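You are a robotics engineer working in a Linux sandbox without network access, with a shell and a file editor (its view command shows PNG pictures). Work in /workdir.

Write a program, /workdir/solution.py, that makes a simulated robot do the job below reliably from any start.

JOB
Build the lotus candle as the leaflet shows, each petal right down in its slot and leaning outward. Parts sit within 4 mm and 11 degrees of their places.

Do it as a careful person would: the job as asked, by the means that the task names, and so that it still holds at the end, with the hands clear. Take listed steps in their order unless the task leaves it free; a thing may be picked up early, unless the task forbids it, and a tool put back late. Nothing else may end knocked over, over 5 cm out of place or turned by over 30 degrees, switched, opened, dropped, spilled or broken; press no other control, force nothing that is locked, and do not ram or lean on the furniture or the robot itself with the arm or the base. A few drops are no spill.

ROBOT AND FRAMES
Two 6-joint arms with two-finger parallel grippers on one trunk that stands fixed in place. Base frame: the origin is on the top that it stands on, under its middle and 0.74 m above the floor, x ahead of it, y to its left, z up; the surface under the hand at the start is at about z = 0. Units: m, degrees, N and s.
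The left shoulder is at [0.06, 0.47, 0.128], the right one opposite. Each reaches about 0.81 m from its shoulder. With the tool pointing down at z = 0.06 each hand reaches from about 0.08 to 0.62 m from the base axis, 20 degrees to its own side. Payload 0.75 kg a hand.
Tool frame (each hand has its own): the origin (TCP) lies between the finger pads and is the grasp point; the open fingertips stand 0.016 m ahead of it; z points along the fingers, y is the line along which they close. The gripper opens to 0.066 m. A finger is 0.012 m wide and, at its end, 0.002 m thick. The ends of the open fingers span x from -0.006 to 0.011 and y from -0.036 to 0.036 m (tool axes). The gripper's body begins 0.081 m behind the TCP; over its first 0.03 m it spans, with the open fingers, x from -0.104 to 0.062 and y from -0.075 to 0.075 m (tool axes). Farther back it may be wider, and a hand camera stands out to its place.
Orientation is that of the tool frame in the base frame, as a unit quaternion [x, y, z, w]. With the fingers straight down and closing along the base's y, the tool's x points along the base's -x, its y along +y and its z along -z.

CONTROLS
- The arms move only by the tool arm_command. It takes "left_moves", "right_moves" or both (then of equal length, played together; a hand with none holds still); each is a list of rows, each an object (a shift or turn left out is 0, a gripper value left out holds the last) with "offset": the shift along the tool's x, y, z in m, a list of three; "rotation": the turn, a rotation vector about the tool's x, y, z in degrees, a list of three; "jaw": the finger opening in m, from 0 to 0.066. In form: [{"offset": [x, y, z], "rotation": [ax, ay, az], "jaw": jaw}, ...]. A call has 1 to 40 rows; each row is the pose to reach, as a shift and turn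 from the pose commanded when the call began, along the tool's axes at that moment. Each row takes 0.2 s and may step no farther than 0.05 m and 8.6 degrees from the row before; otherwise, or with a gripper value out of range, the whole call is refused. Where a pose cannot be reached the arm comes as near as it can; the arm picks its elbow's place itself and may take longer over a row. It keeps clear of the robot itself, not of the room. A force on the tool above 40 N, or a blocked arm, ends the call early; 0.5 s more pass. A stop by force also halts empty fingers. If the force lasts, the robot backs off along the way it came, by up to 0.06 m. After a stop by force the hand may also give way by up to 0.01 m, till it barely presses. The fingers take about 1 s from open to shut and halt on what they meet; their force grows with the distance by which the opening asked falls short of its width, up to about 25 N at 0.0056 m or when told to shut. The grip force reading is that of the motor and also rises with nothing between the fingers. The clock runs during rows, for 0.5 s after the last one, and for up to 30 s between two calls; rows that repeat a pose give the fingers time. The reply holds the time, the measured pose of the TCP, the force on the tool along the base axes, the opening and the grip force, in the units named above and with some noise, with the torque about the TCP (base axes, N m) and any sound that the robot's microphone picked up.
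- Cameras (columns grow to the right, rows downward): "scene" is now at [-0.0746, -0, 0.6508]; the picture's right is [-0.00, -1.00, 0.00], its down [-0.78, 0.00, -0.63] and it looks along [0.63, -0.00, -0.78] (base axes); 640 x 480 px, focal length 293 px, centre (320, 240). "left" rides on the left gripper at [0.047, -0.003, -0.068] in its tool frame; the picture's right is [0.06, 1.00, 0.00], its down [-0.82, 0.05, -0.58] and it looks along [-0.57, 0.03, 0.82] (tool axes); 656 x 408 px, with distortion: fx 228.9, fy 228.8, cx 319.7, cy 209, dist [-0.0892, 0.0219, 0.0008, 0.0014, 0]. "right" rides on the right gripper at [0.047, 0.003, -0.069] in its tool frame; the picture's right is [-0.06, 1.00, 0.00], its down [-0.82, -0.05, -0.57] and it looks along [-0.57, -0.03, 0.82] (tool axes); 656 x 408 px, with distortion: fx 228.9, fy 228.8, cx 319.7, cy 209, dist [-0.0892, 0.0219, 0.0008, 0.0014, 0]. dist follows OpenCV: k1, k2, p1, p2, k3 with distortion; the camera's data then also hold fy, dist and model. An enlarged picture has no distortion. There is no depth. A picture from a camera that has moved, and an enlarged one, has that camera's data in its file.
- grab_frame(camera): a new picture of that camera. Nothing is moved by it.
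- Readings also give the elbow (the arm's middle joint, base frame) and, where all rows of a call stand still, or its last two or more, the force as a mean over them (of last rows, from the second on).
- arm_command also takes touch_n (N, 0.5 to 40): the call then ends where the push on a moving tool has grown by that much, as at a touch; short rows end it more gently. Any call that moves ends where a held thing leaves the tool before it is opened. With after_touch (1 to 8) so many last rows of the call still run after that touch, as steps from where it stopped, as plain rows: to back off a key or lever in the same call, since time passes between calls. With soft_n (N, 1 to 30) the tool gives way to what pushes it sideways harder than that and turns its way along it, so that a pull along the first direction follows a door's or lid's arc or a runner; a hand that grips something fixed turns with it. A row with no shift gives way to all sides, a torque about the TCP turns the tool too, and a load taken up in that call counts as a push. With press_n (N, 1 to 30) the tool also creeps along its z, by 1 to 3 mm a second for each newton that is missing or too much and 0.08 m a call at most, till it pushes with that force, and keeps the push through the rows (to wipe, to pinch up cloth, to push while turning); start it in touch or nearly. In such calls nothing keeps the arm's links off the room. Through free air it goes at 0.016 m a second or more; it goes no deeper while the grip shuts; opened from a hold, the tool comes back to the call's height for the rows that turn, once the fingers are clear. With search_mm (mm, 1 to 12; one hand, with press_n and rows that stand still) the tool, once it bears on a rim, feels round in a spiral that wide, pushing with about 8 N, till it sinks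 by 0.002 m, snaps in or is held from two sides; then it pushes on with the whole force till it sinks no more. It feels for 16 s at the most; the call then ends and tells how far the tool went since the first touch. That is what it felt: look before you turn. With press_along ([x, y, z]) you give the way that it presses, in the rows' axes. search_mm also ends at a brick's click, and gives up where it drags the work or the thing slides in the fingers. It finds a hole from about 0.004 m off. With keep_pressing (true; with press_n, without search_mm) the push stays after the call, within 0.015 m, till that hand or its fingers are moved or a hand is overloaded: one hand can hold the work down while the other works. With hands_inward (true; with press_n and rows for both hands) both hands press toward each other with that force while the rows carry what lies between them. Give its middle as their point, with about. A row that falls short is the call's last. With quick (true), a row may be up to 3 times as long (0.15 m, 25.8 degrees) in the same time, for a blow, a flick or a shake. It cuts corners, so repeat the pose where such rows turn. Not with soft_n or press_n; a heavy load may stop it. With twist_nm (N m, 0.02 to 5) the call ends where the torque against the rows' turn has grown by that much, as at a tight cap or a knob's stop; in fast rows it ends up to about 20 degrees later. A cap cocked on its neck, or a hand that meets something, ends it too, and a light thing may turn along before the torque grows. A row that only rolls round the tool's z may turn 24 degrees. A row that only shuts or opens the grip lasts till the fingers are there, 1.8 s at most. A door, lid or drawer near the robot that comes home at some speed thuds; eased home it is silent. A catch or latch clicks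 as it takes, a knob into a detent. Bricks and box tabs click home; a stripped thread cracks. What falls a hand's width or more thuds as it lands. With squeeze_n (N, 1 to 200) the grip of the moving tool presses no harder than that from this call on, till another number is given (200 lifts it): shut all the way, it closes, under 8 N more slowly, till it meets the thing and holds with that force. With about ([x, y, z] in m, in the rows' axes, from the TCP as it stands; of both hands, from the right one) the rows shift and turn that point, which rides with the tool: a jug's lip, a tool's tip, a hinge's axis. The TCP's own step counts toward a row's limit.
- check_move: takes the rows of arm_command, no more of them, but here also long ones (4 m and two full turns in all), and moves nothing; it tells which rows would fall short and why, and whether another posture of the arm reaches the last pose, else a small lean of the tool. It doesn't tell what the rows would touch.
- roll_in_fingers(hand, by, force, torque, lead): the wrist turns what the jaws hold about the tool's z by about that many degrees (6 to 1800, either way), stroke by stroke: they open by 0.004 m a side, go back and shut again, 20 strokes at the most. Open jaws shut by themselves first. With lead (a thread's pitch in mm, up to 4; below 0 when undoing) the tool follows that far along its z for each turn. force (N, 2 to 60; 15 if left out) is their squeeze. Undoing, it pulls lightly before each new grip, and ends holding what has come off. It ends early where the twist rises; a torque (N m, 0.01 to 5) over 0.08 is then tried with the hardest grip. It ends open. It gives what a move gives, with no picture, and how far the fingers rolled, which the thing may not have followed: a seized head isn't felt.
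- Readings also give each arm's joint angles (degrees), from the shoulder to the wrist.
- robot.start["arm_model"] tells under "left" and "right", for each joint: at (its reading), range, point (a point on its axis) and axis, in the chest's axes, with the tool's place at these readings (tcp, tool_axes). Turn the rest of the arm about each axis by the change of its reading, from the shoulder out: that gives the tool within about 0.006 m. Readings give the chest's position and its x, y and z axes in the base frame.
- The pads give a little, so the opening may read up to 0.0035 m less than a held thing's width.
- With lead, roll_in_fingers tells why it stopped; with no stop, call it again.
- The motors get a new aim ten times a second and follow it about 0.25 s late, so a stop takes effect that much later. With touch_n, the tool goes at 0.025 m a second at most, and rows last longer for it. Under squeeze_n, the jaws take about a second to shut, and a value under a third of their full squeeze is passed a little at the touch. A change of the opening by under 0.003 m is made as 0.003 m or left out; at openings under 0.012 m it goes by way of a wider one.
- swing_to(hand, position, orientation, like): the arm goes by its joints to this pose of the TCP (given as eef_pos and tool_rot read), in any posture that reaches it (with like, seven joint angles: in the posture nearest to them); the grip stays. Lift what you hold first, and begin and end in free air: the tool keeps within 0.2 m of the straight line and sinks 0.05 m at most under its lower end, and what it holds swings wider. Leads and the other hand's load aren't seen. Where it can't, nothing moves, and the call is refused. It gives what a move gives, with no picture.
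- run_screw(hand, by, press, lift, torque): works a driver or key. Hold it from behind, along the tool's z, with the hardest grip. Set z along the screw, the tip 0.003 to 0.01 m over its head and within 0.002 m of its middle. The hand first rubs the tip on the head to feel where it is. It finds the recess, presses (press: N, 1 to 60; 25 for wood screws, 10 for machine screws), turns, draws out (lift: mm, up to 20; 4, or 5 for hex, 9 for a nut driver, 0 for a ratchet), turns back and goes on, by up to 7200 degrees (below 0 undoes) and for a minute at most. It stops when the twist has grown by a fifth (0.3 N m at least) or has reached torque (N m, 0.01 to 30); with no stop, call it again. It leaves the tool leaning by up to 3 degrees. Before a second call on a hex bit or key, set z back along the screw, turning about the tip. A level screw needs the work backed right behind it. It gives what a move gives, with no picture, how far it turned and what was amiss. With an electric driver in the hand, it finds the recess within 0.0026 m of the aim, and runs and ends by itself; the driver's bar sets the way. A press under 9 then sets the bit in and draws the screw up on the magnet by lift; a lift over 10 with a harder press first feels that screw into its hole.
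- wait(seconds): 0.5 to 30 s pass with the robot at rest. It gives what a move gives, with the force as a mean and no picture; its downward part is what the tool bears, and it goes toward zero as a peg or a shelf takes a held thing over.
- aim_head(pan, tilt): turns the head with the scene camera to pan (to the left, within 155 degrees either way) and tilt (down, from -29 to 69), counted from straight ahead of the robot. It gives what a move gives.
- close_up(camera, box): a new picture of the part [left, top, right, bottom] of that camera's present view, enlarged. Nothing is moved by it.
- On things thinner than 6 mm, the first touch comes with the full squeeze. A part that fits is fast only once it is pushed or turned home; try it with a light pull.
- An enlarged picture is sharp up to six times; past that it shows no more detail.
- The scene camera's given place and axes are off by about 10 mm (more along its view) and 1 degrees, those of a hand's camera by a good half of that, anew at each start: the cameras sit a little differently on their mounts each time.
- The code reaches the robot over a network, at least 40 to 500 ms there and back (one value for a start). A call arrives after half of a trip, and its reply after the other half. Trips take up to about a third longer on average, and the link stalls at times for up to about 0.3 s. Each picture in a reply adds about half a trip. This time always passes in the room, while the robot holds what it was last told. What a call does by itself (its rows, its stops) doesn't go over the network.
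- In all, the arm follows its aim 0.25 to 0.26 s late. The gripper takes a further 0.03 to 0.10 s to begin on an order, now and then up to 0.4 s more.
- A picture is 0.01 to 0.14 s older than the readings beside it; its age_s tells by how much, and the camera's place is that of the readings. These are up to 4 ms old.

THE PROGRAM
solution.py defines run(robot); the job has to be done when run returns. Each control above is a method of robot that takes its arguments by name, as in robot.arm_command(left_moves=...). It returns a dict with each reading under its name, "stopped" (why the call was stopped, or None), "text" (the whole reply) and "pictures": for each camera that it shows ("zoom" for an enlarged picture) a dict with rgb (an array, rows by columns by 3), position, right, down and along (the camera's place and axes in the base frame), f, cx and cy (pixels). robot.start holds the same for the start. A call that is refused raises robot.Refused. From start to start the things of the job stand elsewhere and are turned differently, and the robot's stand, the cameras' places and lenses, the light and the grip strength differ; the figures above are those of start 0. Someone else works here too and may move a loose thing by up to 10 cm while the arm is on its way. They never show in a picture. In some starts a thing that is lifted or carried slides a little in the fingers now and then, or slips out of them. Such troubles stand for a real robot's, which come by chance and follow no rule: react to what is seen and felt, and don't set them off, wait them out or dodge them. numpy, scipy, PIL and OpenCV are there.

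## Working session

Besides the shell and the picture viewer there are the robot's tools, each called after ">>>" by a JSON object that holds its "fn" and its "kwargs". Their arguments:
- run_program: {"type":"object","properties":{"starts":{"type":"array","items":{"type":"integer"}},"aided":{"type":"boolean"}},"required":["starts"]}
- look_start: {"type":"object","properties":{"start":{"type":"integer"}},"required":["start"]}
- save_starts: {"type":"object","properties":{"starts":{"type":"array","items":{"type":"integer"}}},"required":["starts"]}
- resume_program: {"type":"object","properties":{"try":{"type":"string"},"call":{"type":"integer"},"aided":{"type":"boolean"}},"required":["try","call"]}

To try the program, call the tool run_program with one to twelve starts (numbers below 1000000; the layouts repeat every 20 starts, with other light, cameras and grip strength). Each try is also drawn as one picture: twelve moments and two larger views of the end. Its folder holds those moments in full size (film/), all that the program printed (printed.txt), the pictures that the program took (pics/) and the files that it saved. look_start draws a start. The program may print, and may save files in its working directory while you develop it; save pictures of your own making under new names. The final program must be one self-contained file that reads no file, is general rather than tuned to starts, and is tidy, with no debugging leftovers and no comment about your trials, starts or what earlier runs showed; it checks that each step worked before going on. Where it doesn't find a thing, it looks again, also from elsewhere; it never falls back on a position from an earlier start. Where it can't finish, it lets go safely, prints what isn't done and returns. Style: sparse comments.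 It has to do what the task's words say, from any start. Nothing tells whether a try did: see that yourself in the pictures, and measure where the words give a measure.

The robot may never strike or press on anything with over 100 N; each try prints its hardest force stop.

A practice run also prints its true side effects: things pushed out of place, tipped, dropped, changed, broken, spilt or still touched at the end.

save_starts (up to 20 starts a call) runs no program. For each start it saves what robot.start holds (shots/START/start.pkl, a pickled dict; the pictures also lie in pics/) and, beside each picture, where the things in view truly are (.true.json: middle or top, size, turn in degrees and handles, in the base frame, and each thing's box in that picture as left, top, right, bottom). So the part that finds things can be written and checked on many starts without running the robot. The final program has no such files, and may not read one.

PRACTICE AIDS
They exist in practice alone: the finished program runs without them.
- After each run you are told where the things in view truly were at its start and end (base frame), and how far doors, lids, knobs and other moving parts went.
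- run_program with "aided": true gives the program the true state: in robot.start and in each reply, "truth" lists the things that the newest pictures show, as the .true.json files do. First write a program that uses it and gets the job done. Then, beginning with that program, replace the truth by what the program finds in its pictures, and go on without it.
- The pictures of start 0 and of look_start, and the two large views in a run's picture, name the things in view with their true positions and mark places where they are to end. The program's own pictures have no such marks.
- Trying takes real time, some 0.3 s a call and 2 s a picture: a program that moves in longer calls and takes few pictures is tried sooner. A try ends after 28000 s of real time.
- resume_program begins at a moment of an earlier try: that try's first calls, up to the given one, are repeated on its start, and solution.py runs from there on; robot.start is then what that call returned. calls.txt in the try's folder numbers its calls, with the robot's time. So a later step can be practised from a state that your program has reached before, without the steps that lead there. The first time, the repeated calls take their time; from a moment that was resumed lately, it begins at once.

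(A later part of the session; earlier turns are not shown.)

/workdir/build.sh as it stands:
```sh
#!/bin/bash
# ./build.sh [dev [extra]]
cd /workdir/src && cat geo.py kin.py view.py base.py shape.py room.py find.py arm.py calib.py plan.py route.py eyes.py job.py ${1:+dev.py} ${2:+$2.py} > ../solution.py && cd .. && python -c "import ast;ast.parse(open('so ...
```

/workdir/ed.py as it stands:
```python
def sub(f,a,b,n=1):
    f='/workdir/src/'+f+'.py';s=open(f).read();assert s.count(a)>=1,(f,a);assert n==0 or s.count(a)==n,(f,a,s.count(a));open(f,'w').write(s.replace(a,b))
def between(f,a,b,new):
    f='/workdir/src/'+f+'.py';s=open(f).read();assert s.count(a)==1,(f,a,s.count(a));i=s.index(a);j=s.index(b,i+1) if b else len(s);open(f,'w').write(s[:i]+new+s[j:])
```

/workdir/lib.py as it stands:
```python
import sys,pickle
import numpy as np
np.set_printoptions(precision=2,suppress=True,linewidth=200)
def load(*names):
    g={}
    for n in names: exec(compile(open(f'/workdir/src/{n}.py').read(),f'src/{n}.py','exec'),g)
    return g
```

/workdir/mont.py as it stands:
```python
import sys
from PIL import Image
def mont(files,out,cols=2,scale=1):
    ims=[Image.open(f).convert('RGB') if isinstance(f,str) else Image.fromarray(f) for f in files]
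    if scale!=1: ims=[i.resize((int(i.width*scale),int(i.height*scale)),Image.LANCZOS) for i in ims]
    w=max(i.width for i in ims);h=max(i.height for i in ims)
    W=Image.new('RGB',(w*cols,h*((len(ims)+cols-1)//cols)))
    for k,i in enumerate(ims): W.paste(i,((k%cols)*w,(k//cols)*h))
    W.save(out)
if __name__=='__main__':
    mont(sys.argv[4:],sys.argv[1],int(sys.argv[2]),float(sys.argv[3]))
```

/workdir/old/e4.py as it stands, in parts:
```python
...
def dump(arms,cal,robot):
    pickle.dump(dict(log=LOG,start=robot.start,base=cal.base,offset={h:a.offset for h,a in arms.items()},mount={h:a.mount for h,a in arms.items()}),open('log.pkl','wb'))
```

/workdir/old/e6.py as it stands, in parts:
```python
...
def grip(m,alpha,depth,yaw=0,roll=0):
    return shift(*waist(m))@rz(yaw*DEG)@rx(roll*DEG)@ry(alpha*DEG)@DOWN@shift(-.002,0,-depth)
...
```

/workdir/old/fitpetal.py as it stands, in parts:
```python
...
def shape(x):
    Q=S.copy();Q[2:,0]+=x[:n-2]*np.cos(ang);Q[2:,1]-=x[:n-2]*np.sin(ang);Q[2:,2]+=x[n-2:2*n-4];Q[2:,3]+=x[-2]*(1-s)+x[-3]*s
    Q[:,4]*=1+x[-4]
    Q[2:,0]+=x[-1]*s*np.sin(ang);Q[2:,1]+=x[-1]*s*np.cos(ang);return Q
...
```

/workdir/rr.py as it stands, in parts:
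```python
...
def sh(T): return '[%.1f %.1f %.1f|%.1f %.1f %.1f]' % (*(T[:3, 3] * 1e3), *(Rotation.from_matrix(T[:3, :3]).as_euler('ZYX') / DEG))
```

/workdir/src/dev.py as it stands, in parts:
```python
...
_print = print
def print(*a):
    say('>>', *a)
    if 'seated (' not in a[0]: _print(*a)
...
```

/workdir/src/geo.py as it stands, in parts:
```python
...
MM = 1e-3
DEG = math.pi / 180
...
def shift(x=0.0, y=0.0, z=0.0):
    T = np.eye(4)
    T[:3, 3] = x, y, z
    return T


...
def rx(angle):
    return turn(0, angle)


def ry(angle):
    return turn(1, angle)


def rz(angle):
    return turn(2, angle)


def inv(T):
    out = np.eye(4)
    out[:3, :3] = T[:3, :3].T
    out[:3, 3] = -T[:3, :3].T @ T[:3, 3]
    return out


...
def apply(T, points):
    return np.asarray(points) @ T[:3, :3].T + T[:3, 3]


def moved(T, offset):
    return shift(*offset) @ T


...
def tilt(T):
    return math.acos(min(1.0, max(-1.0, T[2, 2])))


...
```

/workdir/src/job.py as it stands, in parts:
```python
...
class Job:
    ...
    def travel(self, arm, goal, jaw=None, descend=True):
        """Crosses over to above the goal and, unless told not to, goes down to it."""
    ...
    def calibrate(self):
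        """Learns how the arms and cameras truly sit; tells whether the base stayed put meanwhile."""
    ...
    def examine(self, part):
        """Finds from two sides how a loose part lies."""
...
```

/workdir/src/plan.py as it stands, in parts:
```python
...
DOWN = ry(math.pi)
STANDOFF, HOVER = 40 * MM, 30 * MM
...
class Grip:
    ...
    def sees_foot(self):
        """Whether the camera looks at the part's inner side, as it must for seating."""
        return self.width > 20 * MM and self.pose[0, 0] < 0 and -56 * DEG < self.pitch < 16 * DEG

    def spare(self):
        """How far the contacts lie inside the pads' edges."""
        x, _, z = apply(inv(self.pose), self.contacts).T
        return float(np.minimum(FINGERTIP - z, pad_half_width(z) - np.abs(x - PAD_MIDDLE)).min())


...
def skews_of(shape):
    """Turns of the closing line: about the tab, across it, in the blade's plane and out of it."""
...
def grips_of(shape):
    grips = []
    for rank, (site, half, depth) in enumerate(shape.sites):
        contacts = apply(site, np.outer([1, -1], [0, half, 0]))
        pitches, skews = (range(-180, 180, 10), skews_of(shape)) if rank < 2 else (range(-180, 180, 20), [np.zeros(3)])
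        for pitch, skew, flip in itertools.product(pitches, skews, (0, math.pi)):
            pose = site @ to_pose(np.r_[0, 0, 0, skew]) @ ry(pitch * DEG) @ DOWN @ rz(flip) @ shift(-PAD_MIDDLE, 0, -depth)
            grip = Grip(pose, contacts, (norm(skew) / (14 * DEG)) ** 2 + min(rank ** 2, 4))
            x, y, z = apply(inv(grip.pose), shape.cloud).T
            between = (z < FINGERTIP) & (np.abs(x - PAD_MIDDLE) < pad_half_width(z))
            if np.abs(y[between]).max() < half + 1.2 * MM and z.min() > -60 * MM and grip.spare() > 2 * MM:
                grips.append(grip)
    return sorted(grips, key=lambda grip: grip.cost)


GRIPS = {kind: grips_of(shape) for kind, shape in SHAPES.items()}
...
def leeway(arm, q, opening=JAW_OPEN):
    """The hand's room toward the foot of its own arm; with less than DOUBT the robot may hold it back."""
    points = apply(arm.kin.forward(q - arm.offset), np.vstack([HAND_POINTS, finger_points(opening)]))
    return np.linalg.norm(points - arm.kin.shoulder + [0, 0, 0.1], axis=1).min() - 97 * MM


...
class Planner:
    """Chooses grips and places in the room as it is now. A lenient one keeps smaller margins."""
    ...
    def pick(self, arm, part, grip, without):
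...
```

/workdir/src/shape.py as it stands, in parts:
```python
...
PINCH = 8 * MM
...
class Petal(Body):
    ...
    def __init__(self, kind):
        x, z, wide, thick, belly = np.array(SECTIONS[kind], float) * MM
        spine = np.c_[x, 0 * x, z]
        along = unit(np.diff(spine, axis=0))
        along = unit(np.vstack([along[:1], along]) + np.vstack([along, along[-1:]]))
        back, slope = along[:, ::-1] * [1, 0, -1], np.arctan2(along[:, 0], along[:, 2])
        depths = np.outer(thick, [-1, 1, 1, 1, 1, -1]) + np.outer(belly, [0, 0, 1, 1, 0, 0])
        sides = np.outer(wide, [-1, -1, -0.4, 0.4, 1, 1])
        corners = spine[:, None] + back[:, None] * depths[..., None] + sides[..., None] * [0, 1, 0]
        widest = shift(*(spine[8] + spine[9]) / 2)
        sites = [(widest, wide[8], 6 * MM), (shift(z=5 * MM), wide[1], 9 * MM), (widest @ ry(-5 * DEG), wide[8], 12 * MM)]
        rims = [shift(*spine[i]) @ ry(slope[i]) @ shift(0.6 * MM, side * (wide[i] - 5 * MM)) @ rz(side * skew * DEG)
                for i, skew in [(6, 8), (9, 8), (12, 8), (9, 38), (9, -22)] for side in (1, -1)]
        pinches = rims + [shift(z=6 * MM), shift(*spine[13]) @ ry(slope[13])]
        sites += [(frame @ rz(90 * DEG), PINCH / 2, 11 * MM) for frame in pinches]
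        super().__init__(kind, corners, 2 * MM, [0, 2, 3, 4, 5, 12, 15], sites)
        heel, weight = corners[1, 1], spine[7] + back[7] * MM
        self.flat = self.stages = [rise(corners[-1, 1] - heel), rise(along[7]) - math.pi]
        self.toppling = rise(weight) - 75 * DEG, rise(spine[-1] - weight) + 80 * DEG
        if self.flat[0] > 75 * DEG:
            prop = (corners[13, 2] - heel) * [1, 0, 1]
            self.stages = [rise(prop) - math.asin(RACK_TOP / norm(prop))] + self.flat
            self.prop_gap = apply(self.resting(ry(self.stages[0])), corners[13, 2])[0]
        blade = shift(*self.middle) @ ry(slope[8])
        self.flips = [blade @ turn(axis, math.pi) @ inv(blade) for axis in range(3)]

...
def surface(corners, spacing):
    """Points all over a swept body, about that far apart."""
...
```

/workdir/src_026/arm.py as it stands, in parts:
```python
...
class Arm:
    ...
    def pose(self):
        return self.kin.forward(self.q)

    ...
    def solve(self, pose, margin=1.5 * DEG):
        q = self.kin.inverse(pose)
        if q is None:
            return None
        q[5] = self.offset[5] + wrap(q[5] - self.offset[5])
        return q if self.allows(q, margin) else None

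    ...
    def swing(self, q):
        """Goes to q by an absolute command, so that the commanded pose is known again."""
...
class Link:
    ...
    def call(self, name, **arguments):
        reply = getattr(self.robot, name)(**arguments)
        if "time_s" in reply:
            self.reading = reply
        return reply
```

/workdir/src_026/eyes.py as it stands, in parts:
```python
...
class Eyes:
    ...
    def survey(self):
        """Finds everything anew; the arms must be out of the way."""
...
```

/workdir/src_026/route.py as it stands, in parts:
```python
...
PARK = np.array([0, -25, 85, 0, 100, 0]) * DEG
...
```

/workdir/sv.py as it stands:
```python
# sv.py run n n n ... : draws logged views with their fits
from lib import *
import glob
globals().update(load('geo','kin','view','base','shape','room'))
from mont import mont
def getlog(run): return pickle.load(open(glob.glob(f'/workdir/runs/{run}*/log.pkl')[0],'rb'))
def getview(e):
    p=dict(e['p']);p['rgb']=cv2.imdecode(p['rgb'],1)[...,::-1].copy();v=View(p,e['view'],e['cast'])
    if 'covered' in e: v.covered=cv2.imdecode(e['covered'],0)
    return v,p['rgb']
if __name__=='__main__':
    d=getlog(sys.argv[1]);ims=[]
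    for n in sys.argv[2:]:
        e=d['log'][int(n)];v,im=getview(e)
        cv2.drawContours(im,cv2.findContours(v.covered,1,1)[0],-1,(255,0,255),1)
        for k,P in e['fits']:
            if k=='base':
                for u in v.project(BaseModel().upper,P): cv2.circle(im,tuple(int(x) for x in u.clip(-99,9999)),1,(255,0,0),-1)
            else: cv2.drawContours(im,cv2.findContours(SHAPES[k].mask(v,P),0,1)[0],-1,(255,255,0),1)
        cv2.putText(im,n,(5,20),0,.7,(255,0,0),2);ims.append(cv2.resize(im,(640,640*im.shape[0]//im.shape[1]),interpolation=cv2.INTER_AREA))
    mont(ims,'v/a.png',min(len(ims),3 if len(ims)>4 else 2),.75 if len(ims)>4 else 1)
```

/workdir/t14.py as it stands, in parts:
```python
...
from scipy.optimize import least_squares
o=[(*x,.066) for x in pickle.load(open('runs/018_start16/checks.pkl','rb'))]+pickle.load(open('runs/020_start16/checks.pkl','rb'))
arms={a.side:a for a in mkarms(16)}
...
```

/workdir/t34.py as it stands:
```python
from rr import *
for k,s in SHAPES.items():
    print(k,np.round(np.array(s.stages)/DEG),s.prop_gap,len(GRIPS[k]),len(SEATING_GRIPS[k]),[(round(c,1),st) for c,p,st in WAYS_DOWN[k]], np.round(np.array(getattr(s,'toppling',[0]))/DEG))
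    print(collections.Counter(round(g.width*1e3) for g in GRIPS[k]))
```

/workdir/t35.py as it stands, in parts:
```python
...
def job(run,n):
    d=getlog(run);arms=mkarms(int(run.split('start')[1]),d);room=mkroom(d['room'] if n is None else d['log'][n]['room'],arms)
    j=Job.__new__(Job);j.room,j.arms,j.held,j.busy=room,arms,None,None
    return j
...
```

```bash
cd /workdir; grep -E "plan|push|make_room|search|>>|survey|lay|set_down|identify|CALL" runs/028_start76/dev.txt | grep -v "is seated" | cut -c1-170 | awk 'NR>14' | head -90
```

```text
 479.1 #258 plan 3s w41 left L [546.4 168.6 1.5|-44.5 52.9 -0.2]->('table', ('blue', 5)) p-79 k0.0 c1.2 open13
 499.0 #266 lay [80.4 143.9 2.5|-60.0 53.9 -0.0]
 521.8 #273 plan 0s w41 right L [80.4 143.9 2.0|-60.0 53.9 -0.0]->('blue', 5) p-20 k0.3 c1.1 open13
 574.5 #308 survey 5s v107 2 piR(242,-298) piR(312,-294) piR(246,-368) piR(317,-364) piR(321,-434) piL(193,-477) whR(379,-333) whR(375,-281) whR(382,-386) whR(385,-438) w
 588.6 #312 identify 1s [108, 109] ('[211.9 -443.2 2.0|-111.6 67.6 0.7]', False)
 588.6 #312 plan 4s w37 right R [230.9 -299.1 8.0|4.3 3.0 0.6]->('pink', 1) p-10 k0.0 c0.0 open13
 618.0 #328 plan 4s w37 right R [300.8 -294.6 7.9|4.1 2.9 0.6]->('pink', 3) p-10 k0.0 c0.0 open13
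 662.4 #355 plan 4s w37 right R [235.3 -369.2 7.9|5.4 2.8 0.8]->('pink', 5) p-10 k0.0 c0.0 open13
 697.1 #373 plan 3s w37 right R [309.7 -435.2 7.9|6.5 2.9 0.6]->('pink', 0) p9 k0.0 c0.4 open13
 732.8 #395 plan 2s w37 right R [305.3 -365.0 8.0|5.7 3.0 0.7]->('pink', 4) p9 k0.5 c0.9 open13
 768.2 #415 plan 3s None
 768.2 #415 plan 13s w37 right L [211.9 -443.2 2.0|-111.6 67.6 0.7]->('table', ('pink', 2)) p-89 k1.3 c8.4 open13
 790.2 #417 CALL check_move None ["right hand would fall short: row 1, 2 (row 1: the arm would meet the robot's body; short by 0.006 m and 0.0 degrees; no clear posture r
 790.2 #417 plan 3s None
 790.2 #417 plan 4s None
 790.2 #417 make_room 
 790.2 #417 push 
 800.5 #419 CALL check_move None ["right hand would fall short: row 3 (row 3: the arm would meet the robot's body; short by 0.076 m and 0.0 degrees; another posture of th
 800.5 #420 CALL check_move None ["right hand would fall short: row 3 (row 3: the arm would meet the robot's body; short by 0.031 m and 0.0 degrees; no clear posture reac
 800.5 #421 CALL check_move None ['every row is in reach']
 820.4 #435 survey 9s v150 2 piL(169,-437) whR(387,-318) whR(393,-266) whR(381,-370) whR(375,-423) waL(171,-122) seated 13
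 839.5 #439 identify 3s [151, 152] None
 839.5 #439 >> Trouble: no pink petal where one was seen
 849.4 #449 survey 7s v155 2 piL(168,-415) whR(393,-266) whR(387,-318) whR(381,-370) whR(375,-423) waL(171,-122) seated 13
 866.0 #453 identify 3s [156, 157] None
 866.0 #453 >> Trouble: no pink petal where one was seen
 876.5 #463 survey 6s v160 2 whR(393,-266) whR(387,-318) whR(381,-370) whR(375,-423) waL(171,-122) seated 13
 876.5 #463 plan 0s None
 876.5 #463 plan 0s None
 876.5 #463 search 
1028.2 #526 identify 3s [186, 187] None
1028.2 #526 >> Trouble: no pink petal where one was seen
1038.4 #536 survey 7s v190 2 whR(393,-266) whR(387,-318) whR(381,-370) whR(375,-423) waL(171,-122) seated 13
1038.4 #536 plan 0s None
1038.4 #536 plan 0s None
1038.4 #536 search 
1194.4 #599 identify 3s [216, 217] None
1194.4 #599 >> Trouble: no pink petal where one was seen
1205.2 #609 survey 9s v220 2 whR(393,-266) whR(387,-318) whR(381,-370) whR(375,-423) waL(171,-122) seated 13
1205.2 #609 plan 0s None
1205.2 #609 plan 0s None
1205.2 #609 search 
1361.2 #673 identify 2s [246, 247] ('[177.5 -405.3 2.0|-93.5 68.2 -0.4]', False)
1361.2 #673 plan 6s w16 right L [177.5 -405.3 2.0|-93.5 68.2 -0.4]->('table', ('pink', 2)) p-110 k1.0 c6.4 open13
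1373.4 #675 CALL check_move None ["right hand would fall short: row 2 (row 2: the arm would meet the robot's body; short by 0.018 m and 0.0 degrees; no clear posture reac
1373.4 #675 plan 6s w16 right L [177.5 -405.3 2.0|-93.5 68.2 -0.4]->('table', ('pink', 2)) p-110 k1.0 c6.8 open13
1386.7 #678 CALL check_move None ["right hand would fall short: row 2 (row 2: the arm would meet the robot's body; short by 0.022 m and 0.0 degrees; no clear posture reac
1386.7 #678 plan 2s None
1386.7 #678 plan 11s w16 right L [177.5 -405.3 2.0|-93.5 68.2 -0.4]->('table', ('pink', 2)) p-89 k1.3 c7.5 open13
1406.7 #681 CALL check_move None ["right hand would fall short: row 1, 2 (row 1: the arm would meet the robot's body; short by 0.014 m and 0.0 degrees; no clear posture r
1406.7 #681 plan 2s None
1406.7 #681 plan 11s w16 right L [177.5 -405.3 2.0|-93.5 68.2 -0.4]->('table', ('pink', 2)) p-89 k1.3 c8.7 open13
1427.2 #684 CALL check_move None ["right hand would fall short: row 1, 2 (row 1: the arm would meet the robot's body; short by 0.015 m and 0.0 degrees; no clear posture r
1427.2 #684 plan 2s None
1427.2 #684 plan 4s None
1427.2 #684 make_room 
1427.2 #684 push 
1437.0 #686 CALL check_move None ["right hand would fall short: row 2, 3 (row 2: the arm would meet the robot's body; short by 0.034 m and 0.0 degrees; another posture of
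1437.0 #687 CALL check_move None ["right hand would fall short: row 2, 3 (row 2: the arm would meet the robot's body; short by 0.034 m and 0.0 degrees; another posture of
1437.0 #688 CALL check_move None ["right hand would fall short: row 2, 3 (row 2: the arm would meet the robot's body; short by 0.034 m and 0.0 degrees; no clear posture r
1437.0 #689 CALL check_move None ["right hand would fall short: row 2, 3 (row 2: the arm would meet the robot's body; short by 0.034 m and 0.0 degrees; no clear posture r
1437.0 #690 CALL check_move None ["right hand would fall short: row 2, 3 (row 2: the arm would meet the robot's body; short by 0.034 m and 0.0 degrees; no clear posture r
1437.0 #691 CALL check_move None ["right hand would fall short: row 2, 3 (row 2: the arm would meet the robot's body; short by 0.034 m and 0.0 degrees; no clear posture r
1437.0 #691 plan 2s None
1437.0 #691 plan 4s None
1437.0 #691 make_room 
1437.0 #691 push 
1451.5 #694 CALL check_move None ["right hand would fall short: row 2, 3 (row 2: the arm would meet the robot's body; short by 0.036 m and 0.0 degrees; another posture of
1451.5 #695 CALL check_move None ["right hand would fall short: row 2, 3 (row 2: the arm would meet the robot's body; short by 0.036 m and 0.0 degrees; another posture of
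1451.5 #696 CALL check_move None ["right hand would fall short: row 2, 3 (row 2: the arm would meet the robot's body; short by 0.036 m and 0.0 degrees; no clear posture r
1451.5 #697 CALL check_move None ["right hand would fall short: row 2, 3 (row 2: the arm would meet the robot's body; short by 0.036 m and 0.0 degrees; no clear posture r
1451.5 #698 CALL check_move None ["right hand would fall short: row 2, 3 (row 2: the arm would meet the robot's body; short by 0.036 m and 0.0 degrees; no clear posture r
1451.5 #699 CALL check_move None ["right hand would fall short: row 2, 3 (row 2: the arm would meet the robot's body; short by 0.036 m and 0.0 degrees; no clear posture r
1451.5 #699 plan 3s None
1451.5 #699 plan 3s None
1451.5 #699 make_room 
1451.5 #699 push 
1468.3 #702 CALL check_move None ["right hand would fall short: row 3 (row 3: the arm would meet the robot's body; short by 0.138 m and 0.0 degrees; another posture of th
1468.3 #703 CALL check_move None ["right hand would fall short: row 3 (row 3: the arm would meet the robot's body; short by 0.097 m and 0.0 degrees; no clear posture reac
1468.3 #704 CALL check_move None ["right hand would fall short: row 3 (row 3: the arm would meet the robot's body; short by 0.067 m and 0.0 degrees; no clear posture reac
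1468.3 #705 CALL check_move None ["right hand would fall short: row 3 (row 3: the arm would meet the robot's body; short by 0.047 m and 0.0 degrees; no clear posture reac
1468.3 #706 CALL check_move None ["right hand would fall short: row 3 (row 3: the arm would meet the robot's body; short by 0.033 m and 0.0 degrees; no clear posture reac
1468.3 #707 CALL check_move None ["right hand would fall short: row 3 (row 3: the arm would meet the robot's body; short by 0.024 m and 0.0 degrees; no clear posture reac
1468.3 #707 plan 3s None
1468.3 #707 plan 4s None
1468.3 #707 make_room 
1468.3 #707 plan 2s None
1468.3 #707 plan 4s None
1468.3 #707 make_room 
1468.3 #707 push 
```

```bash
cd /workdir && python sv.py 028_start76 107 151 152 156 157 246; grep -E "#(42[0-9]|43[0-9]) " runs/028_start76/dev.txt | cut -c1-150; grep -l "make_room" runs/02[1235]*/dev.txt runs/028*/dev.txt; ls runs | grep -E "start(16|36|56)"
```

```text
 800.5 #420 CALL check_move None ["right hand would fall short: row 3 (row 3: the arm would meet the robot's body; short by 0.031 m and 0.0 degrees; n
 800.5 #421 CALL check_move None ['every row is in reach']
 803.5 #423   v147 part 0.93 n59 [0.9 0.2 -0.2|-0.8 0.3 -0.4]
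 810.7 #425   glide miss [ 2.5 -4.6  2.7]
 812.4 #426   glide miss [1.7 0.3 2. ]
 814.5 #427   glide miss [1.8 0.7 0.9]
 820.4 #434   v149 base 0.83 n933 [-1.0 -0.6 0.2|0.0 -0.0 -0.0]
 820.4 #435 survey 9s v150 2 piL(169,-437) whR(387,-318) whR(393,-266) whR(381,-370) whR(375,-423) waL(171,-122) seated 13
 820.4 #435 examine 
 839.5 #439    part_at 0.50
 839.5 #439    part_at 0.50
 839.5 #439 identify 3s [151, 152] None
 839.5 #439 >> Trouble: no pink petal where one was seen
 839.5 #439 recover 
runs/021_start16/dev.txt
runs/022_start2/dev.txt
runs/023_start22/dev.txt
runs/023_start36/dev.txt
runs/025_start42/dev.txt
runs/028_start62/dev.txt
runs/028_start76/dev.txt
013_start16
017_start16
018_start16
019_start16
020_start16
021_start16
023_start36
026_start56
```

View /workdir/v/a.png

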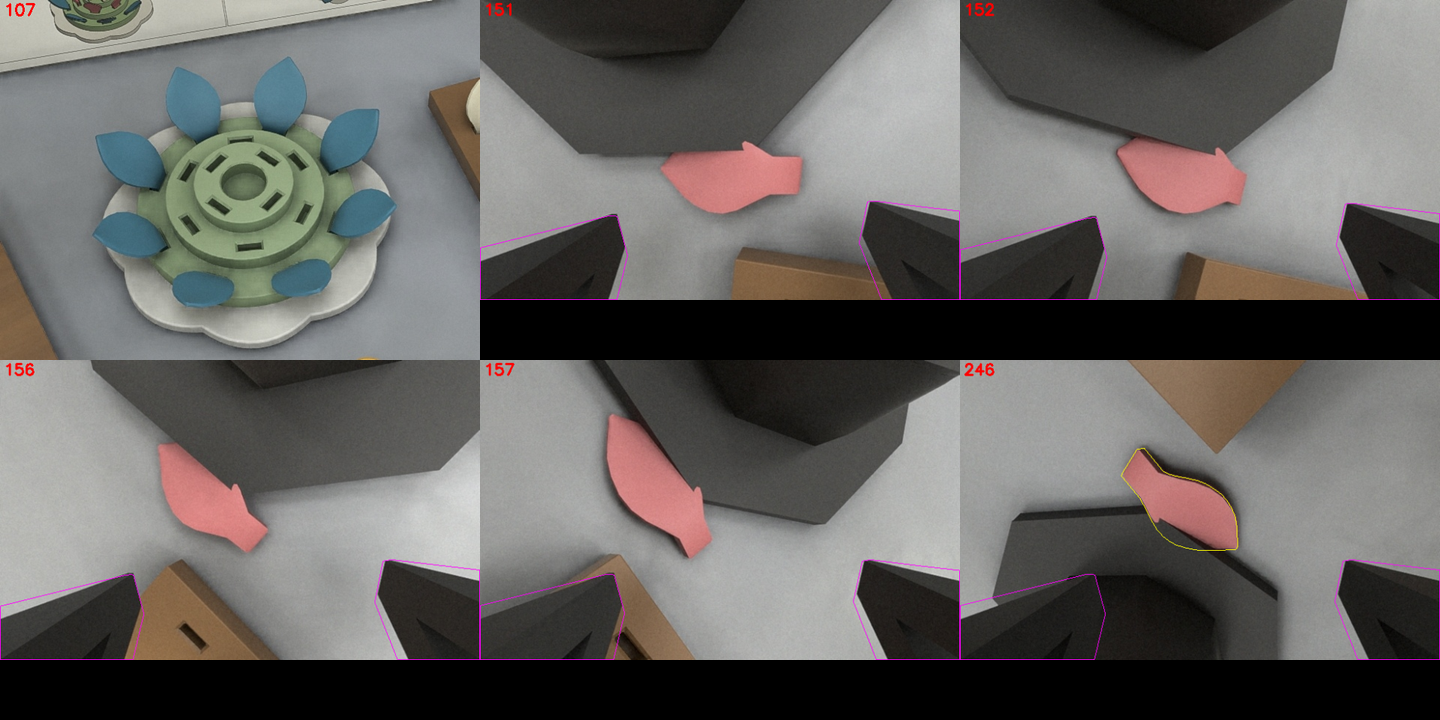

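```bash
cd /workdir && python - <<'E'
from ed import *
sub('shape','''        rims = [shift(*spine[i])''','''        blade = widest @ ry(slope[8])
        for frame in (blade @ rx(angle * DEG) for angle in (-55, -38, 38, 55)):
            _, y, z = apply(inv(frame), surface(corners, MM)).T
            low, high = y[np.abs(z) < 8 * MM].min(), y[np.abs(z) < 8 * MM].max()
            sites.append((frame @ shift(y=(low + high) / 2), (high - low) / 2, 7 * MM))
        rims = [shift(*spine[i])''')
sub('shape','''        blade = shift(*self.middle) @ ry(slope[8])
''','')
sub('plan','''        return self.width > 20 * MM and self.pose[0, 0] < 0 and -56 * DEG < self.pitch < 16 * DEG''',
'''        across = self.width > 20 * MM and abs(self.pose[1, 1]) > math.cos(30 * DEG)
        return across and self.pose[0, 0] < 0 and -56 * DEG < self.pitch < 16 * DEG''')
sub('plan','''        pitches, skews = (range(-180, 180, 10), skews_of(shape)) if rank < 2 else (range(-180, 180, 20), [np.zeros(3)])
        for pitch, skew, flip in itertools.product(pitches, skews, (0, math.pi)):
''','''        pitches = range(-180, 180, 10 if half > PINCH / 2 else 20)
        for pitch, skew, flip in itertools.product(pitches, skews_of(shape) if rank < 2 else [np.zeros(3)], (0, math.pi)):
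''')
E
python t34.py | grep Counter; cat > t38.py <<'E'
from t35 import *
import sys
for run,n in(('028_start76',146),('026_start56',None),('028_start76',None),('028_start62',int(sys.argv[1]))):
    j=job(run,n);room=j.room
    p=[p for p in room.parts if p.shape.kind=='pink' and not p.sunk][0];p.examined=True;print(run,sh(p.pose),len(room.seated))
    for len_ in(False,True):
        pl=Planner(room,j.arms,len_)
        hs=sorted(filter(None,(pl.pick(a,p,g,p) for g in GRIPS['pink'] for a in j.arms)),key=lambda h:h.cost)
        print(' ',len(hs),['w%d k%.1f c%.1f sp%.1f lw%.0f t%.0f'%(h.grip.width*1e3,h.grip.cost,h.cost,h.grip.spare()*1e3,1e3*leeway(h.arm,h.arm.solve(h.source@h.grip.pose,0),h.grip.opening),180-tilt(h.source@h.grip.pose)/DEG) for h in hs[:6]])
E
grep -B3 -A3 "make_room" runs/028_start62/dev.txt | cut -c1-120|head -12; python t38.py $(grep -A6 make_room runs/028_start62/dev.txt | grep -o " v[0-9]* " | head -1 | tr -d ' v')
```

```text
Counter({41: 1024, 16: 316, 8: 174, 45: 108, 51: 78})
Counter({37: 1108, 16: 406, 8: 172, 41: 104, 48: 70})
Counter({31: 1196, 16: 426, 8: 212, 36: 92, 45: 34})
Counter({31: 72})
 426.1 #213 >> The blue petal is seated (7 of 19).
 426.1 #213 plan 2s None
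 426.1 #213 plan 2s None
 426.1 #213 make_room 
 426.1 #213 push 
 436.2 #215 CALL check_move None ['every row is in reach']
 438.7 #217   v80 part 0.89 n46 [0.6 0.2 -0.2|-0.1 0.7 0.1]
028_start76 [321.4 -121.3 25.8|-129.6 0.3 0.1] 12
  268 ['w37 k0.0 c0.0 sp8.7 lw260 t10', 'w37 k0.0 c0.0 sp8.7 lw246 t20', 'w37 k0.0 c0.0 sp8.7 lw229 t30', 'w37 k0.0 c0.3 sp8.7 lw174 t30', 'w37 k0.3 c0.5 sp7.5 lw229 t31', 'w37 k0.3 c0.5 sp7.5 lw174 t31']
  373 ['w37 k0.0 c0.0 sp8.7 lw308 t20', 'w37 k0.0 c0.0 sp8.7 lw291 t10', 'w37 k0.0 c0.0 sp8.7 lw275 t0', 'w37 k0.0 c0.0 sp8.7 lw260 t10', 'w37 k0.0 c0.0 sp8.7 lw246 t20', 'w37 k0.0 c0.0 sp8.7 lw229 t30']
026_start56 [212.0 -443.4 2.0|-111.9 67.7 0.1] 13
  13 ['w48 k4.0 c8.0 sp1.6 lw22 t35', 'w41 k4.0 c8.3 sp2.7 lw15 t32', 'w41 k4.0 c8.4 sp2.7 lw16 t32', 'w41 k4.0 c8.4 sp2.4 lw15 t23', 'w48 k4.0 c8.4 sp1.6 lw22 t35', 'w41 k4.0 c8.5 sp2.4 lw15 t23']
  16 ['w37 k1.3 c7.2 sp1.1 lw4 t22', 'w48 k4.0 c7.7 sp1.6 lw22 t35', 'w48 k4.0 c8.0 sp1.6 lw22 t35', 'w48 k4.0 c8.0 sp1.2 lw22 t25', 'w37 k0.6 c8.1 sp-0.1 lw4 t32', 'w48 k4.0 c8.1 sp1.2 lw22 t25']
028_start76 [177.5 -405.3 2.0|-93.5 68.2 -0.4] 13
  7 ['w16 k1.0 c4.7 sp2.5 lw14 t42', 'w16 k1.0 c5.1 sp2.5 lw13 t42', 'w16 k1.0 c5.4 sp1.9 lw10 t32', 'w16 k1.3 c5.5 sp1.8 lw16 t42', 'w16 k1.0 c5.8 sp1.9 lw7 t32', 'w16 k1.3 c6.0 sp1.7 lw9 t42']
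  17 ['w16 k1.0 c4.7 sp2.5 lw14 t42', 'w16 k1.0 c5.1 sp2.5 lw13 t42', 'w16 k1.0 c5.4 sp1.9 lw10 t32', 'w16 k1.3 c5.5 sp1.8 lw16 t42', 'w16 k1.0 c5.6 sp2.3 lw16 t52', 'w16 k1.3 c5.7 sp1.4 lw13 t32']
028_start62 [119.4 -335.0 2.5|-20.1 69.3 1.6] 7
  31 ['w37 k0.3 c2.7 sp2.0 lw22 t39', 'w37 k0.0 c2.8 sp4.3 lw9 t29', 'w37 k0.0 c2.9 sp3.6 lw15 t39', 'w37 k0.3 c3.0 sp2.3 lw14 t29', 'w37 k0.0 c3.3 sp4.3 lw10 t29', 'w37 k0.3 c3.9 sp2.1 lw8 t39']
  60 ['w37 k0.6 c2.4 sp1.3 lw31 t40', 'w37 k0.0 c2.6 sp4.3 lw10 t29', 'w37 k0.3 c2.7 sp2.0 lw22 t39', 'w37 k0.0 c2.8 sp4.3 lw9 t29', 'w37 k0.0 c2.9 sp3.6 lw15 t39', 'w37 k0.3 c3.0 sp2.3 lw14 t29']
```

```bash
cd /workdir && cat > src/x2.py <<'E'


# ---- experiment: what does the robot refuse near its foot
def xbuild(self):
    for arm in self.arms: arm.swing(PARK)
    self.calibrate(); self.eyes.survey()
    room = self.room
    p = [p for p in room.parts if p.shape.kind == 'pink' and not p.racked][0]
    self.examine(p)
    p = [p for p in room.parts if p.shape.kind == 'pink' and not p.racked][0]
    arm = self.arms[1]
    keep = room.parts
    room.parts = [q for q in keep if q is p or q.shape.kind != 'pink']
    g = globals(); real = g['leeway']; g['leeway'] = lambda *a: real(*a) + .03
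    pl = Planner(room, self.arms, True)
    hs = sorted(filter(None, (pl.pick(arm, p, gr, p) for gr in GRIPS['pink'])), key=lambda h: h.cost)
    g['leeway'] = real; room.parts = keep
    data = []
    def ask(qs, jaw):
        rows = arm.rows([q - arm.offset for q in qs])
        for r in rows: r['jaw'] = float(jaw)
        text = self.link.call('check_move', right_moves=rows)['text']
        data.append((arm.command.copy(), [q - arm.offset for q in qs], jaw, text, len(rows)))
        return text
    for side in (0, 1):
        T = shift(.26, -.47, .2) @ rz(side * math.pi) @ DOWN
        q = arm.solve(T); q[5] = (-60, 60)[side] * DEG
        self.travel(arm, q); arm.swing(q)
        for h in hs:
            T = h.source @ h.grip.pose
            qs = [arm.solve(X, 0) for X in (moved(T, [.04, 0, .12]), T @ shift(z=-STANDOFF), T)]
            if qs[0] is None or (qs[2][5] > 0) != side: continue
            t = ask(qs, h.grip.opening)
            _print('w%d k%.1f c%.1f sp%.1f lw%.0f t%.0f' % (h.grip.width * 1e3, h.grip.cost, h.cost, h.grip.spare() * 1e3, 1e3 * leeway(arm, qs[2], h.grip.opening), 180 - tilt(T) / DEG), 'ok' if 'fall short' not in t else t[29:38] + t[t.find('short by'):][8:16])
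        rng = np.random.default_rng(side); n = 0
        while n < 350:
            a, r, z = rng.uniform(-20, 110) * DEG, rng.uniform(.09, .19), rng.uniform(.01, .06)
            way = np.array([math.cos(a), math.sin(a), 0]); b = rng.uniform(0, 2 * math.pi)
            T = shift(*(arm.kin.shoulder * [1, 1, 0] + way * r + [0, 0, z])) @ rz(b) @ rx(rng.uniform(0, 45) * DEG) @ rz(rng.uniform(0, 2 * math.pi)) @ DOWN
            qs = [arm.solve(X, .03) for X in (moved(T, way * .09), T)]
            jaw = rng.choice([.013, .05, .066])
            if any(q is None for q in qs) or abs(qs[0][5] - q[5]) > 2 or abs(qs[1][5] - q[5]) > 2 or not -.03 < leeway(arm, qs[1], jaw) < .02: continue
            ask(qs, jaw); n += 1
    pickle.dump(data, open('checks.pkl', 'wb'))
Job.build = xbuild
E
./build.sh dev x2
```

```text
2759 solution.py
```

>>> {"fn": "run_program", "kwargs": {"starts": [16]}}

```text
start 16: the program ran to its end; ended at 165 s after 86 calls; force stops 0; side effects: none; picture: runs/029_start16/film.png
truly, at the start (base frame, m): lotus base middle [0.35, -0.088, 0.026], turned -99.0 degrees; lotus petal middle [0.221, 0.233, 0.035], turned -75.0 degrees; lotus petal middle [0.239, 0.166, 0.035], turned -75.0 degrees; lotus petal middle [0.258, 0.098, 0.035], turned -75.0 degrees; lotus petal middle [0.288, 0.252, 0.035], turned -75.0 degrees; lotus petal middle [0.307, 0.184, 0.035], turned -75.0 degrees; lotus petal middle [0.325, 0.117, 0.035], turned -75.0 degrees; lotus petal middle [0.569, 0.14, 0.002], turned -134.0 degrees; lotus petal middle [0.388, 0.153, 0.035], turned -75.0 degrees; lotus petal middle [0.243, -0.302, 0.039], turned -86.0 degrees; lotus petal middle [0.248, -0.372, 0.039], turned -86.0 degrees; lotus petal middle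 [0.195, -0.476, 0.002], turned 158.0 degrees; lotus petal middle [0.313, -0.297, 0.039], turned -86.0 degrees; lotus petal middle [0.318, -0.367, 0.039], turned -86.0 degrees; lotus petal middle [0.322, -0.437, 0.039], turned -86.0 degrees; lotus petal middle [0.376, -0.284, 0.038], turned -86.0 degrees
truly, at the end (base frame, m): lotus base middle [0.35, -0.088, 0.026], turned -99.0 degrees; lotus petal middle [0.221, 0.233, 0.035], turned -75.0 degrees; lotus petal middle [0.239, 0.166, 0.035], turned -75.0 degrees; lotus petal middle [0.258, 0.098, 0.035], turned -75.0 degrees; lotus petal middle [0.288, 0.252, 0.035], turned -75.0 degrees; lotus petal middle [0.307, 0.184, 0.035], turned -75.0 degrees; lotus petal middle [0.325, 0.117, 0.035], turned -75.0 degrees; lotus petal middle [0.569, 0.14, 0.002], turned -134.0 degrees; lotus petal middle [0.388, 0.153, 0.035], turned -75.0 degrees; lotus petal middle [0.243, -0.302, 0.039], turned -86.0 degrees; lotus petal middle [0.248, -0.372, 0.039], turned -86.0 degrees; lotus petal middle [0.195, -0.476, 0.002], turned 158.0 degrees; lotus petal middle [0.313, -0.297, 0.039], turned -86.0 degrees; lotus petal middle [0.318, -0.367, 0.039], turned -86.0 degrees; lotus petal middle [0.322, -0.437, 0.039], turned -86.0 degrees; lotus petal middle [0.376, -0.284, 0.038], turned -86.0 degrees
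w37 k0.3 c2.1 sp3.2 lw0 t22 row 2, 3  0.021 m
w37 k1.3 c3.8 sp1.1 lw5 t22 row 2, 3  0.015 m
w37 k0.6 c4.4 sp0.8 lw-3 t22 row 2, 3  0.024 m
w37 k1.3 c4.4 sp1.7 lw-3 t12 row 2, 3  0.02 m 
w37 k0.6 c4.7 sp-0.0 lw5 t32 row 2, 3  0.016 m
w41 k4.0 c6.3 sp2.9 lw6 t7 row 2, 3  0.011 m
w41 k4.0 c6.4 sp2.4 lw16 t33 ok
w41 k4.0 c6.5 sp2.2 lw12 t14 row 3 (ro 0.026 m
w41 k4.0 c6.5 sp2.0 lw15 t23 row 3 (ro 0.006 m
w48 k4.0 c6.7 sp1.4 lw4 t10 row 3 (ro 0.014 m
w48 k4.0 c6.8 sp1.3 lw22 t35 ok
w48 k4.0 c7.5 sp0.9 lw23 t26 ok
w48 k4.0 c7.6 sp0.8 lw22 t17 ok
w41 k4.0 c8.2 sp2.4 lw-8 t10 row 2, 3  0.021 m
w37 k2.7 c9.6 sp0.7 lw-6 t48 row 2, 3  0.055 m
Giving up: the rows must be a list of 1 to 40 entries
Not seated: blue petal 1, blue petal 3, blue petal 5, blue petal 7, blue petal 2, blue petal 4, blue petal 6, blue petal 8, pink petal 2, pink petal 4, pink petal 6, pink petal 1, pink petal 3, pink petal 5, white petal 1, white petal 2, white petal 3, white petal 4, candle 1
time 165 calls 85 seated 0
```

```bash
cd /workdir && python - <<'E'
from ed import *
sub('x2','''        for r in rows: r''','''        if len(rows) < len(qs): return 'fall short: skipped'
        for r in rows: r''')
sub('x2',"if qs[0] is None or (qs[2][5] > 0) != side: continue","if qs[0] is None or (qs[2][5] > 0) != side or not side: continue")
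E
./build.sh dev x2
```

```text
2760 solution.py
```

>>> {"fn": "run_program", "kwargs": {"starts": [16]}}

```text
start 16: the program ran to its end; ended at 286 s after 402 calls; force stops 0; side effects: none; picture: runs/030_start16/film.png
truly, at the start (base frame, m): lotus base middle [0.35, -0.088, 0.026], turned -99.0 degrees; lotus petal middle [0.221, 0.233, 0.035], turned -75.0 degrees; lotus petal middle [0.239, 0.166, 0.035], turned -75.0 degrees; lotus petal middle [0.258, 0.098, 0.035], turned -75.0 degrees; lotus petal middle [0.288, 0.252, 0.035], turned -75.0 degrees; lotus petal middle [0.307, 0.184, 0.035], turned -75.0 degrees; lotus petal middle [0.325, 0.117, 0.035], turned -75.0 degrees; lotus petal middle [0.569, 0.14, 0.002], turned -134.0 degrees; lotus petal middle [0.388, 0.153, 0.035], turned -75.0 degrees; lotus petal middle [0.243, -0.302, 0.039], turned -86.0 degrees; lotus petal middle [0.248, -0.372, 0.039], turned -86.0 degrees; lotus petal middle [0.195, -0.476, 0.002], turned 158.0 degrees; lotus petal middle [0.313, -0.297, 0.039], turned -86.0 degrees; lotus petal middle [0.318, -0.367, 0.039], turned -86.0 degrees; lotus petal middle [0.322, -0.437, 0.039], turned -86.0 degrees; lotus petal middle [0.376, -0.284, 0.038], turned -86.0 degrees
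truly, at the end (base frame, m): lotus base middle [0.35, -0.088, 0.026], turned -99.0 degrees; lotus petal middle [0.221, 0.233, 0.035], turned -75.0 degrees; lotus petal middle [0.239, 0.166, 0.035], turned -75.0 degrees; lotus petal middle [0.258, 0.098, 0.035], turned -75.0 degrees; lotus petal middle [0.288, 0.252, 0.035], turned -75.0 degrees; lotus petal middle [0.307, 0.184, 0.035], turned -75.0 degrees; lotus petal middle [0.325, 0.117, 0.035], turned -75.0 degrees; lotus petal middle [0.569, 0.14, 0.002], turned -134.0 degrees; lotus petal middle [0.388, 0.153, 0.035], turned -75.0 degrees; lotus petal middle [0.243, -0.302, 0.039], turned -86.0 degrees; lotus petal middle [0.248, -0.372, 0.039], turned -86.0 degrees; lotus petal middle [0.195, -0.476, 0.002], turned 158.0 degrees; lotus petal middle [0.313, -0.297, 0.039], turned -86.0 degrees; lotus petal middle [0.318, -0.367, 0.039], turned -86.0 degrees; lotus petal middle [0.322, -0.437, 0.039], turned -86.0 degrees; lotus petal middle [0.376, -0.284, 0.038], turned -86.0 degrees
Traceback (most recent call last):
  File "solution.py", line 2708, in run
    _run(robot)
    ~~~~^^^^^^^
  File "solution.py", line 2617, in run
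    stage()
    ~~~~~^^
  File "solution.py", line 2742, in xbuild
    q = arm.solve(T); q[5] = (-60, 60)[side] * DEG
                      ~^^^
TypeError: 'NoneType' object does not support item assignment

time 149 calls 402 seated 0
```

```bash
cd /workdir && python - <<'E'
from ed import *
sub('x2',"T = shift(.26, -.47, .2) @ rz(side * math.pi) @ DOWN","T = shift(.26, -.47, .2) @ DOWN")
sub('x2',"for h in hs:","for h in hs[:0]:")
E
./build.sh dev x2; grep -n "#1[0-9][0-9] " runs/030_start16/dev.txt | head -5 | cut -c1-420;  grep -E "plan|push|make_room|search|>>|survey|lay|set_down|identify|CALL" runs/028_start67/dev.txt | grep -v "is seated" | cut -c1-150 | awk '/Trouble/{f=1} f' | head -70
```

```text
2760 solution.py
60: 148.6 #100 CALL check_move None ["right hand would fall short: row 2 (row 2: the arm would meet the robot's body; short by 0.014 m and 0.0 degrees; no clear posture reaches the last pose from here)"]
61: 148.6 #101 CALL check_move None ["right hand would fall short: row 2 (row 2: the arm would meet the robot's body; short by 0.049 m and 0.0 degrees; no clear posture reaches the last pose from here)"]
62: 148.6 #102 CALL check_move None ["right hand would fall short: row 2 (row 2: the arm would meet the robot's body; short by 0.021 m and 0.0 degrees; no clear posture reaches the last pose from here)"]
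63: 148.6 #103 CALL check_move None ["right hand would fall short: row 2 (row 2: the arm would meet the robot's body; short by 0.028 m and 0.0 degrees; no clear posture reaches the last pose from here)"]
64: 148.6 #104 CALL check_move None ["right hand would fall short: row 2 (row 2: the arm would meet the robot's body; short by 0.049 m and 0.0 degrees; no clear posture reaches the last pose from here; it does with the tool turned by [-27.0, 13.0, 3.0] degrees about the base axes)"]
 621.4 #341 >> Trouble: stopped in row 12 (right hand): the held thing left the tool; the commanded pose is now the measured one
 628.5 #351 survey 1s v124 2 piR(315,-394) piL(173,-237) piL(229,-192) whR(360,-238) whR(366,-290) whR(373,-342) whR(380,-394) waL(79,-117) seated 11
 641.1 #355 identify 0s [125, 126] ('[211.7 -159.8 11.9|-60.7 -60.3 179.3]', False)
 641.1 #355 plan 3s w37 right R [304.1 -396.4 7.9|10.4 2.9 0.6]->('pink', 2) p0 k0.5 c0.6 open13
 672.3 #371 plan 10s w16 right L [155.3 -204.0 2.0|-61.4 67.9 0.6]->('table', ('pink', 0)) p-69 k1.0 c3.0 open13
 697.7 #379 lay [128.4 -230.0 3.0|180.0 68.8 0.0]
 720.6 #385 plan 4s w37 right L [128.4 -230.0 2.3|180.0 68.8 0.0]->('pink', 0) p-30 k0.0 c1.1 open13
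 756.9 #407 plan 5s w16 right L [211.7 -159.8 11.9|-60.7 -60.3 179.3]->('table', ('pink', 4)) p90 k1.0 c19.1 open13
 756.9 #407 plan 8s w16 right L [211.7 -159.8 11.9|-60.7 -60.3 179.3]->('table', ('pink', 4)) p110 k1.0 c19.1 open13
 783.9 #415 lay [52.5 -230.0 12.0|-0.0 -60.8 180.0]
 799.7 #420 plan 8s w16 right L [52.5 -230.0 11.5|-0.0 -60.8 180.0]->('table', ('pink', 4)) p161 k2.3 c10.1 open13
 821.9 #429 lay [52.5 -230.0 13.2|-0.0 -60.8 180.0]
 836.8 #434 plan 5s w16 right L [52.5 -230.0 11.5|-0.0 -60.8 180.0]->('table', ('pink', 4)) p161 k2.3 c10.1 open13
 853.0 #442 lay [52.5 -230.0 13.0|-0.0 -60.8 180.0]
 866.4 #447 plan 6s w16 right L [52.5 -230.0 11.5|-0.0 -60.8 180.0]->('table', ('pink', 4)) p161 k2.3 c10.1 open13
 885.5 #457 lay [52.5 -230.0 13.2|-0.0 -60.8 180.0]
 893.5 #459 lay [52.5 -230.0 12.0|-0.0 -60.8 180.0]
 906.8 #464 plan 5s w16 right L [52.5 -230.0 11.5|-0.0 -60.8 180.0]->('table', ('pink', 4)) p161 k2.3 c10.1 open13
 923.5 #472 lay [52.5 -230.0 12.8|-0.0 -60.8 180.0]
 937.0 #477 plan 7s w16 right L [52.5 -230.0 11.5|-0.0 -60.8 180.0]->('table', ('pink', 4)) p161 k2.3 c10.1 open13
 957.0 #487 lay [52.5 -230.0 12.8|-0.0 -60.8 180.0]
 970.2 #492 plan 6s w16 right L [52.5 -230.0 11.5|-0.0 -60.8 180.0]->('table', ('pink', 4)) p161 k2.3 c10.1 open13
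 988.0 #501 lay [52.5 -230.0 12.2|-0.0 -60.8 180.0]
1002.6 #506 plan 7s w16 right L [52.5 -230.0 11.5|-0.0 -60.8 180.0]->('table', ('pink', 4)) p161 k2.3 c10.1 open13
1020.2 #514 lay [52.5 -230.0 13.1|-0.0 -60.8 180.0]
1035.2 #519 plan 8s w16 right L [52.5 -230.0 11.5|-0.0 -60.8 180.0]->('table', ('pink', 4)) p161 k2.3 c10.1 open13
1053.2 #526 lay [52.5 -230.0 12.9|-0.0 -60.8 180.0]
1067.7 #531 plan 8s w16 right L [52.5 -230.0 11.5|-0.0 -60.8 180.0]->('table', ('pink', 4)) p161 k2.3 c10.1 open13
1086.6 #539 lay [52.5 -230.0 12.7|-0.0 -60.8 180.0]
1099.9 #544 plan 6s w16 right L [52.5 -230.0 11.5|-0.0 -60.8 180.0]->('table', ('pink', 4)) p161 k2.3 c10.1 open13
1117.4 #552 lay [52.5 -230.0 12.8|-0.0 -60.8 180.0]
1125.2 #553 CALL arm_command stopped in row 6 (right hand): the held thing left the tool; the commanded pose is now the measured one []
1125.2 #553 >> Trouble: stopped in row 6 (right hand): the held thing left the tool; the commanded pose is now the measured one
1134.4 #563 survey 3s v180 2 piL(46,-225) whR(360,-238) whR(366,-290) whR(373,-342) whR(380,-394) waL(79,-117) seated 13
1148.1 #567 identify 1s [181, 182] ('[23.8 -254.2 12.0|52.8 -59.9 179.8]', False)
1148.1 #567 plan 9s w16 right L [23.8 -254.2 12.0|52.8 -59.9 179.8]->('table', ('pink', 4)) p109 k1.0 c19.1 open13
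1148.1 #567 plan 17s w37 right L [23.8 -254.2 12.0|52.8 -59.9 179.8]->('table', ('pink', 4)) p119 k0.0 c18.9 open13
1191.0 #576 lay [52.5 -230.0 12.7|-0.0 -60.8 180.0]
1205.9 #581 plan 5s w16 right L [52.5 -230.0 11.5|-0.0 -60.8 180.0]->('table', ('pink', 4)) p161 k2.3 c10.1 open13
1224.4 #590 lay [52.5 -230.0 12.3|-0.0 -60.8 180.0]
1236.7 #595 plan 7s w16 right L [52.5 -230.0 11.5|-0.0 -60.8 180.0]->('table', ('pink', 4)) p161 k2.3 c10.1 open13
1255.7 #604 lay [52.5 -230.0 12.9|-0.0 -60.8 180.0]
1268.5 #609 plan 5s w16 right L [52.5 -230.0 11.5|-0.0 -60.8 180.0]->('table', ('pink', 4)) p161 k2.3 c10.1 open13
1284.3 #617 lay [52.5 -230.0 12.7|-0.0 -60.8 180.0]
1298.0 #622 plan 6s w16 right L [52.5 -230.0 11.5|-0.0 -60.8 180.0]->('table', ('pink', 4)) p161 k2.3 c10.1 open13
1314.5 #630 lay [52.5 -230.0 12.5|-0.0 -60.8 180.0]
1327.2 #635 plan 6s w16 right L [52.5 -230.0 11.5|-0.0 -60.8 180.0]->('table', ('pink', 4)) p161 k2.3 c10.1 open13
1346.6 #645 lay [52.5 -230.0 12.9|-0.0 -60.8 180.0]
1358.9 #650 plan 6s w16 right L [52.5 -230.0 11.5|-0.0 -60.8 180.0]->('table', ('pink', 4)) p161 k2.3 c10.1 open13
1374.8 #657 lay [52.5 -230.0 12.7|-0.0 -60.8 180.0]
1387.3 #662 plan 5s w16 right L [52.5 -230.0 11.5|-0.0 -60.8 180.0]->('table', ('pink', 4)) p161 k2.3 c10.1 open13
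1405.7 #672 lay [52.5 -230.0 12.4|-0.0 -60.8 180.0]
1418.3 #677 plan 5s w16 right L [52.5 -230.0 11.5|-0.0 -60.8 180.0]->('table', ('pink', 4)) p161 k2.3 c10.1 open13
1434.9 #685 lay [52.5 -230.0 13.0|-0.0 -60.8 180.0]
1448.9 #690 plan 8s w16 right L [52.5 -230.0 11.5|-0.0 -60.8 180.0]->('table', ('pink', 4)) p161 k2.3 c10.1 open13
1470.5 #700 lay [52.5 -230.0 12.3|-0.0 -60.8 180.0]
1478.2 #702 lay [52.5 -230.0 12.0|-0.0 -60.8 180.0]
1491.9 #707 plan 6s w16 right L [52.5 -230.0 11.5|-0.0 -60.8 180.0]->('table', ('pink', 4)) p161 k2.3 c10.1 open13
1509.0 #715 lay [52.5 -230.0 12.9|-0.0 -60.8 180.0]
1521.6 #720 plan 7s w16 right L [52.5 -230.0 11.5|-0.0 -60.8 180.0]->('table', ('pink', 4)) p161 k2.3 c10.1 open13
1541.1 #730 lay [52.5 -230.0 12.4|-0.0 -60.8 180.0]
1555.7 #735 plan 7s w16 right L [52.5 -230.0 11.5|-0.0 -60.8 180.0]->('table', ('pink', 4)) p161 k2.3 c10.1 open13
1573.8 #743 lay [52.5 -230.0 13.0|-0.0 -60.8 180.0]
1588.3 #748 plan 7s w16 right L [52.5 -230.0 11.5|-0.0 -60.8 180.0]->('table', ('pink', 4)) p161 k2.3 c10.1 open13
1604.8 #755 lay [52.5 -230.0 12.3|-0.0 -60.8 180.0]
1618.1 #760 plan 7s w16 right L [52.5 -230.0 11.5|-0.0 -60.8 180.0]->('table', ('pink', 4)) p161 k2.3 c10.1 open13
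1636.8 #768 lay [52.5 -230.0 13.0|-0.0 -60.8 180.0]
1651.4 #773 plan 7s w16 right L [52.5 -230.0 11.5|-0.0 -60.8 180.0]->('table', ('pink', 4)) p161 k2.3 c10.1 open13
1670.4 #782 lay [52.5 -230.0 12.5|-0.0 -60.8 180.0]
1683.1 #787 plan 8s w16 right L [52.5 -230.0 11.5|-0.0 -60.8 180.0]->('table', ('pink', 4)) p161 k2.3 c10.1 open13
```

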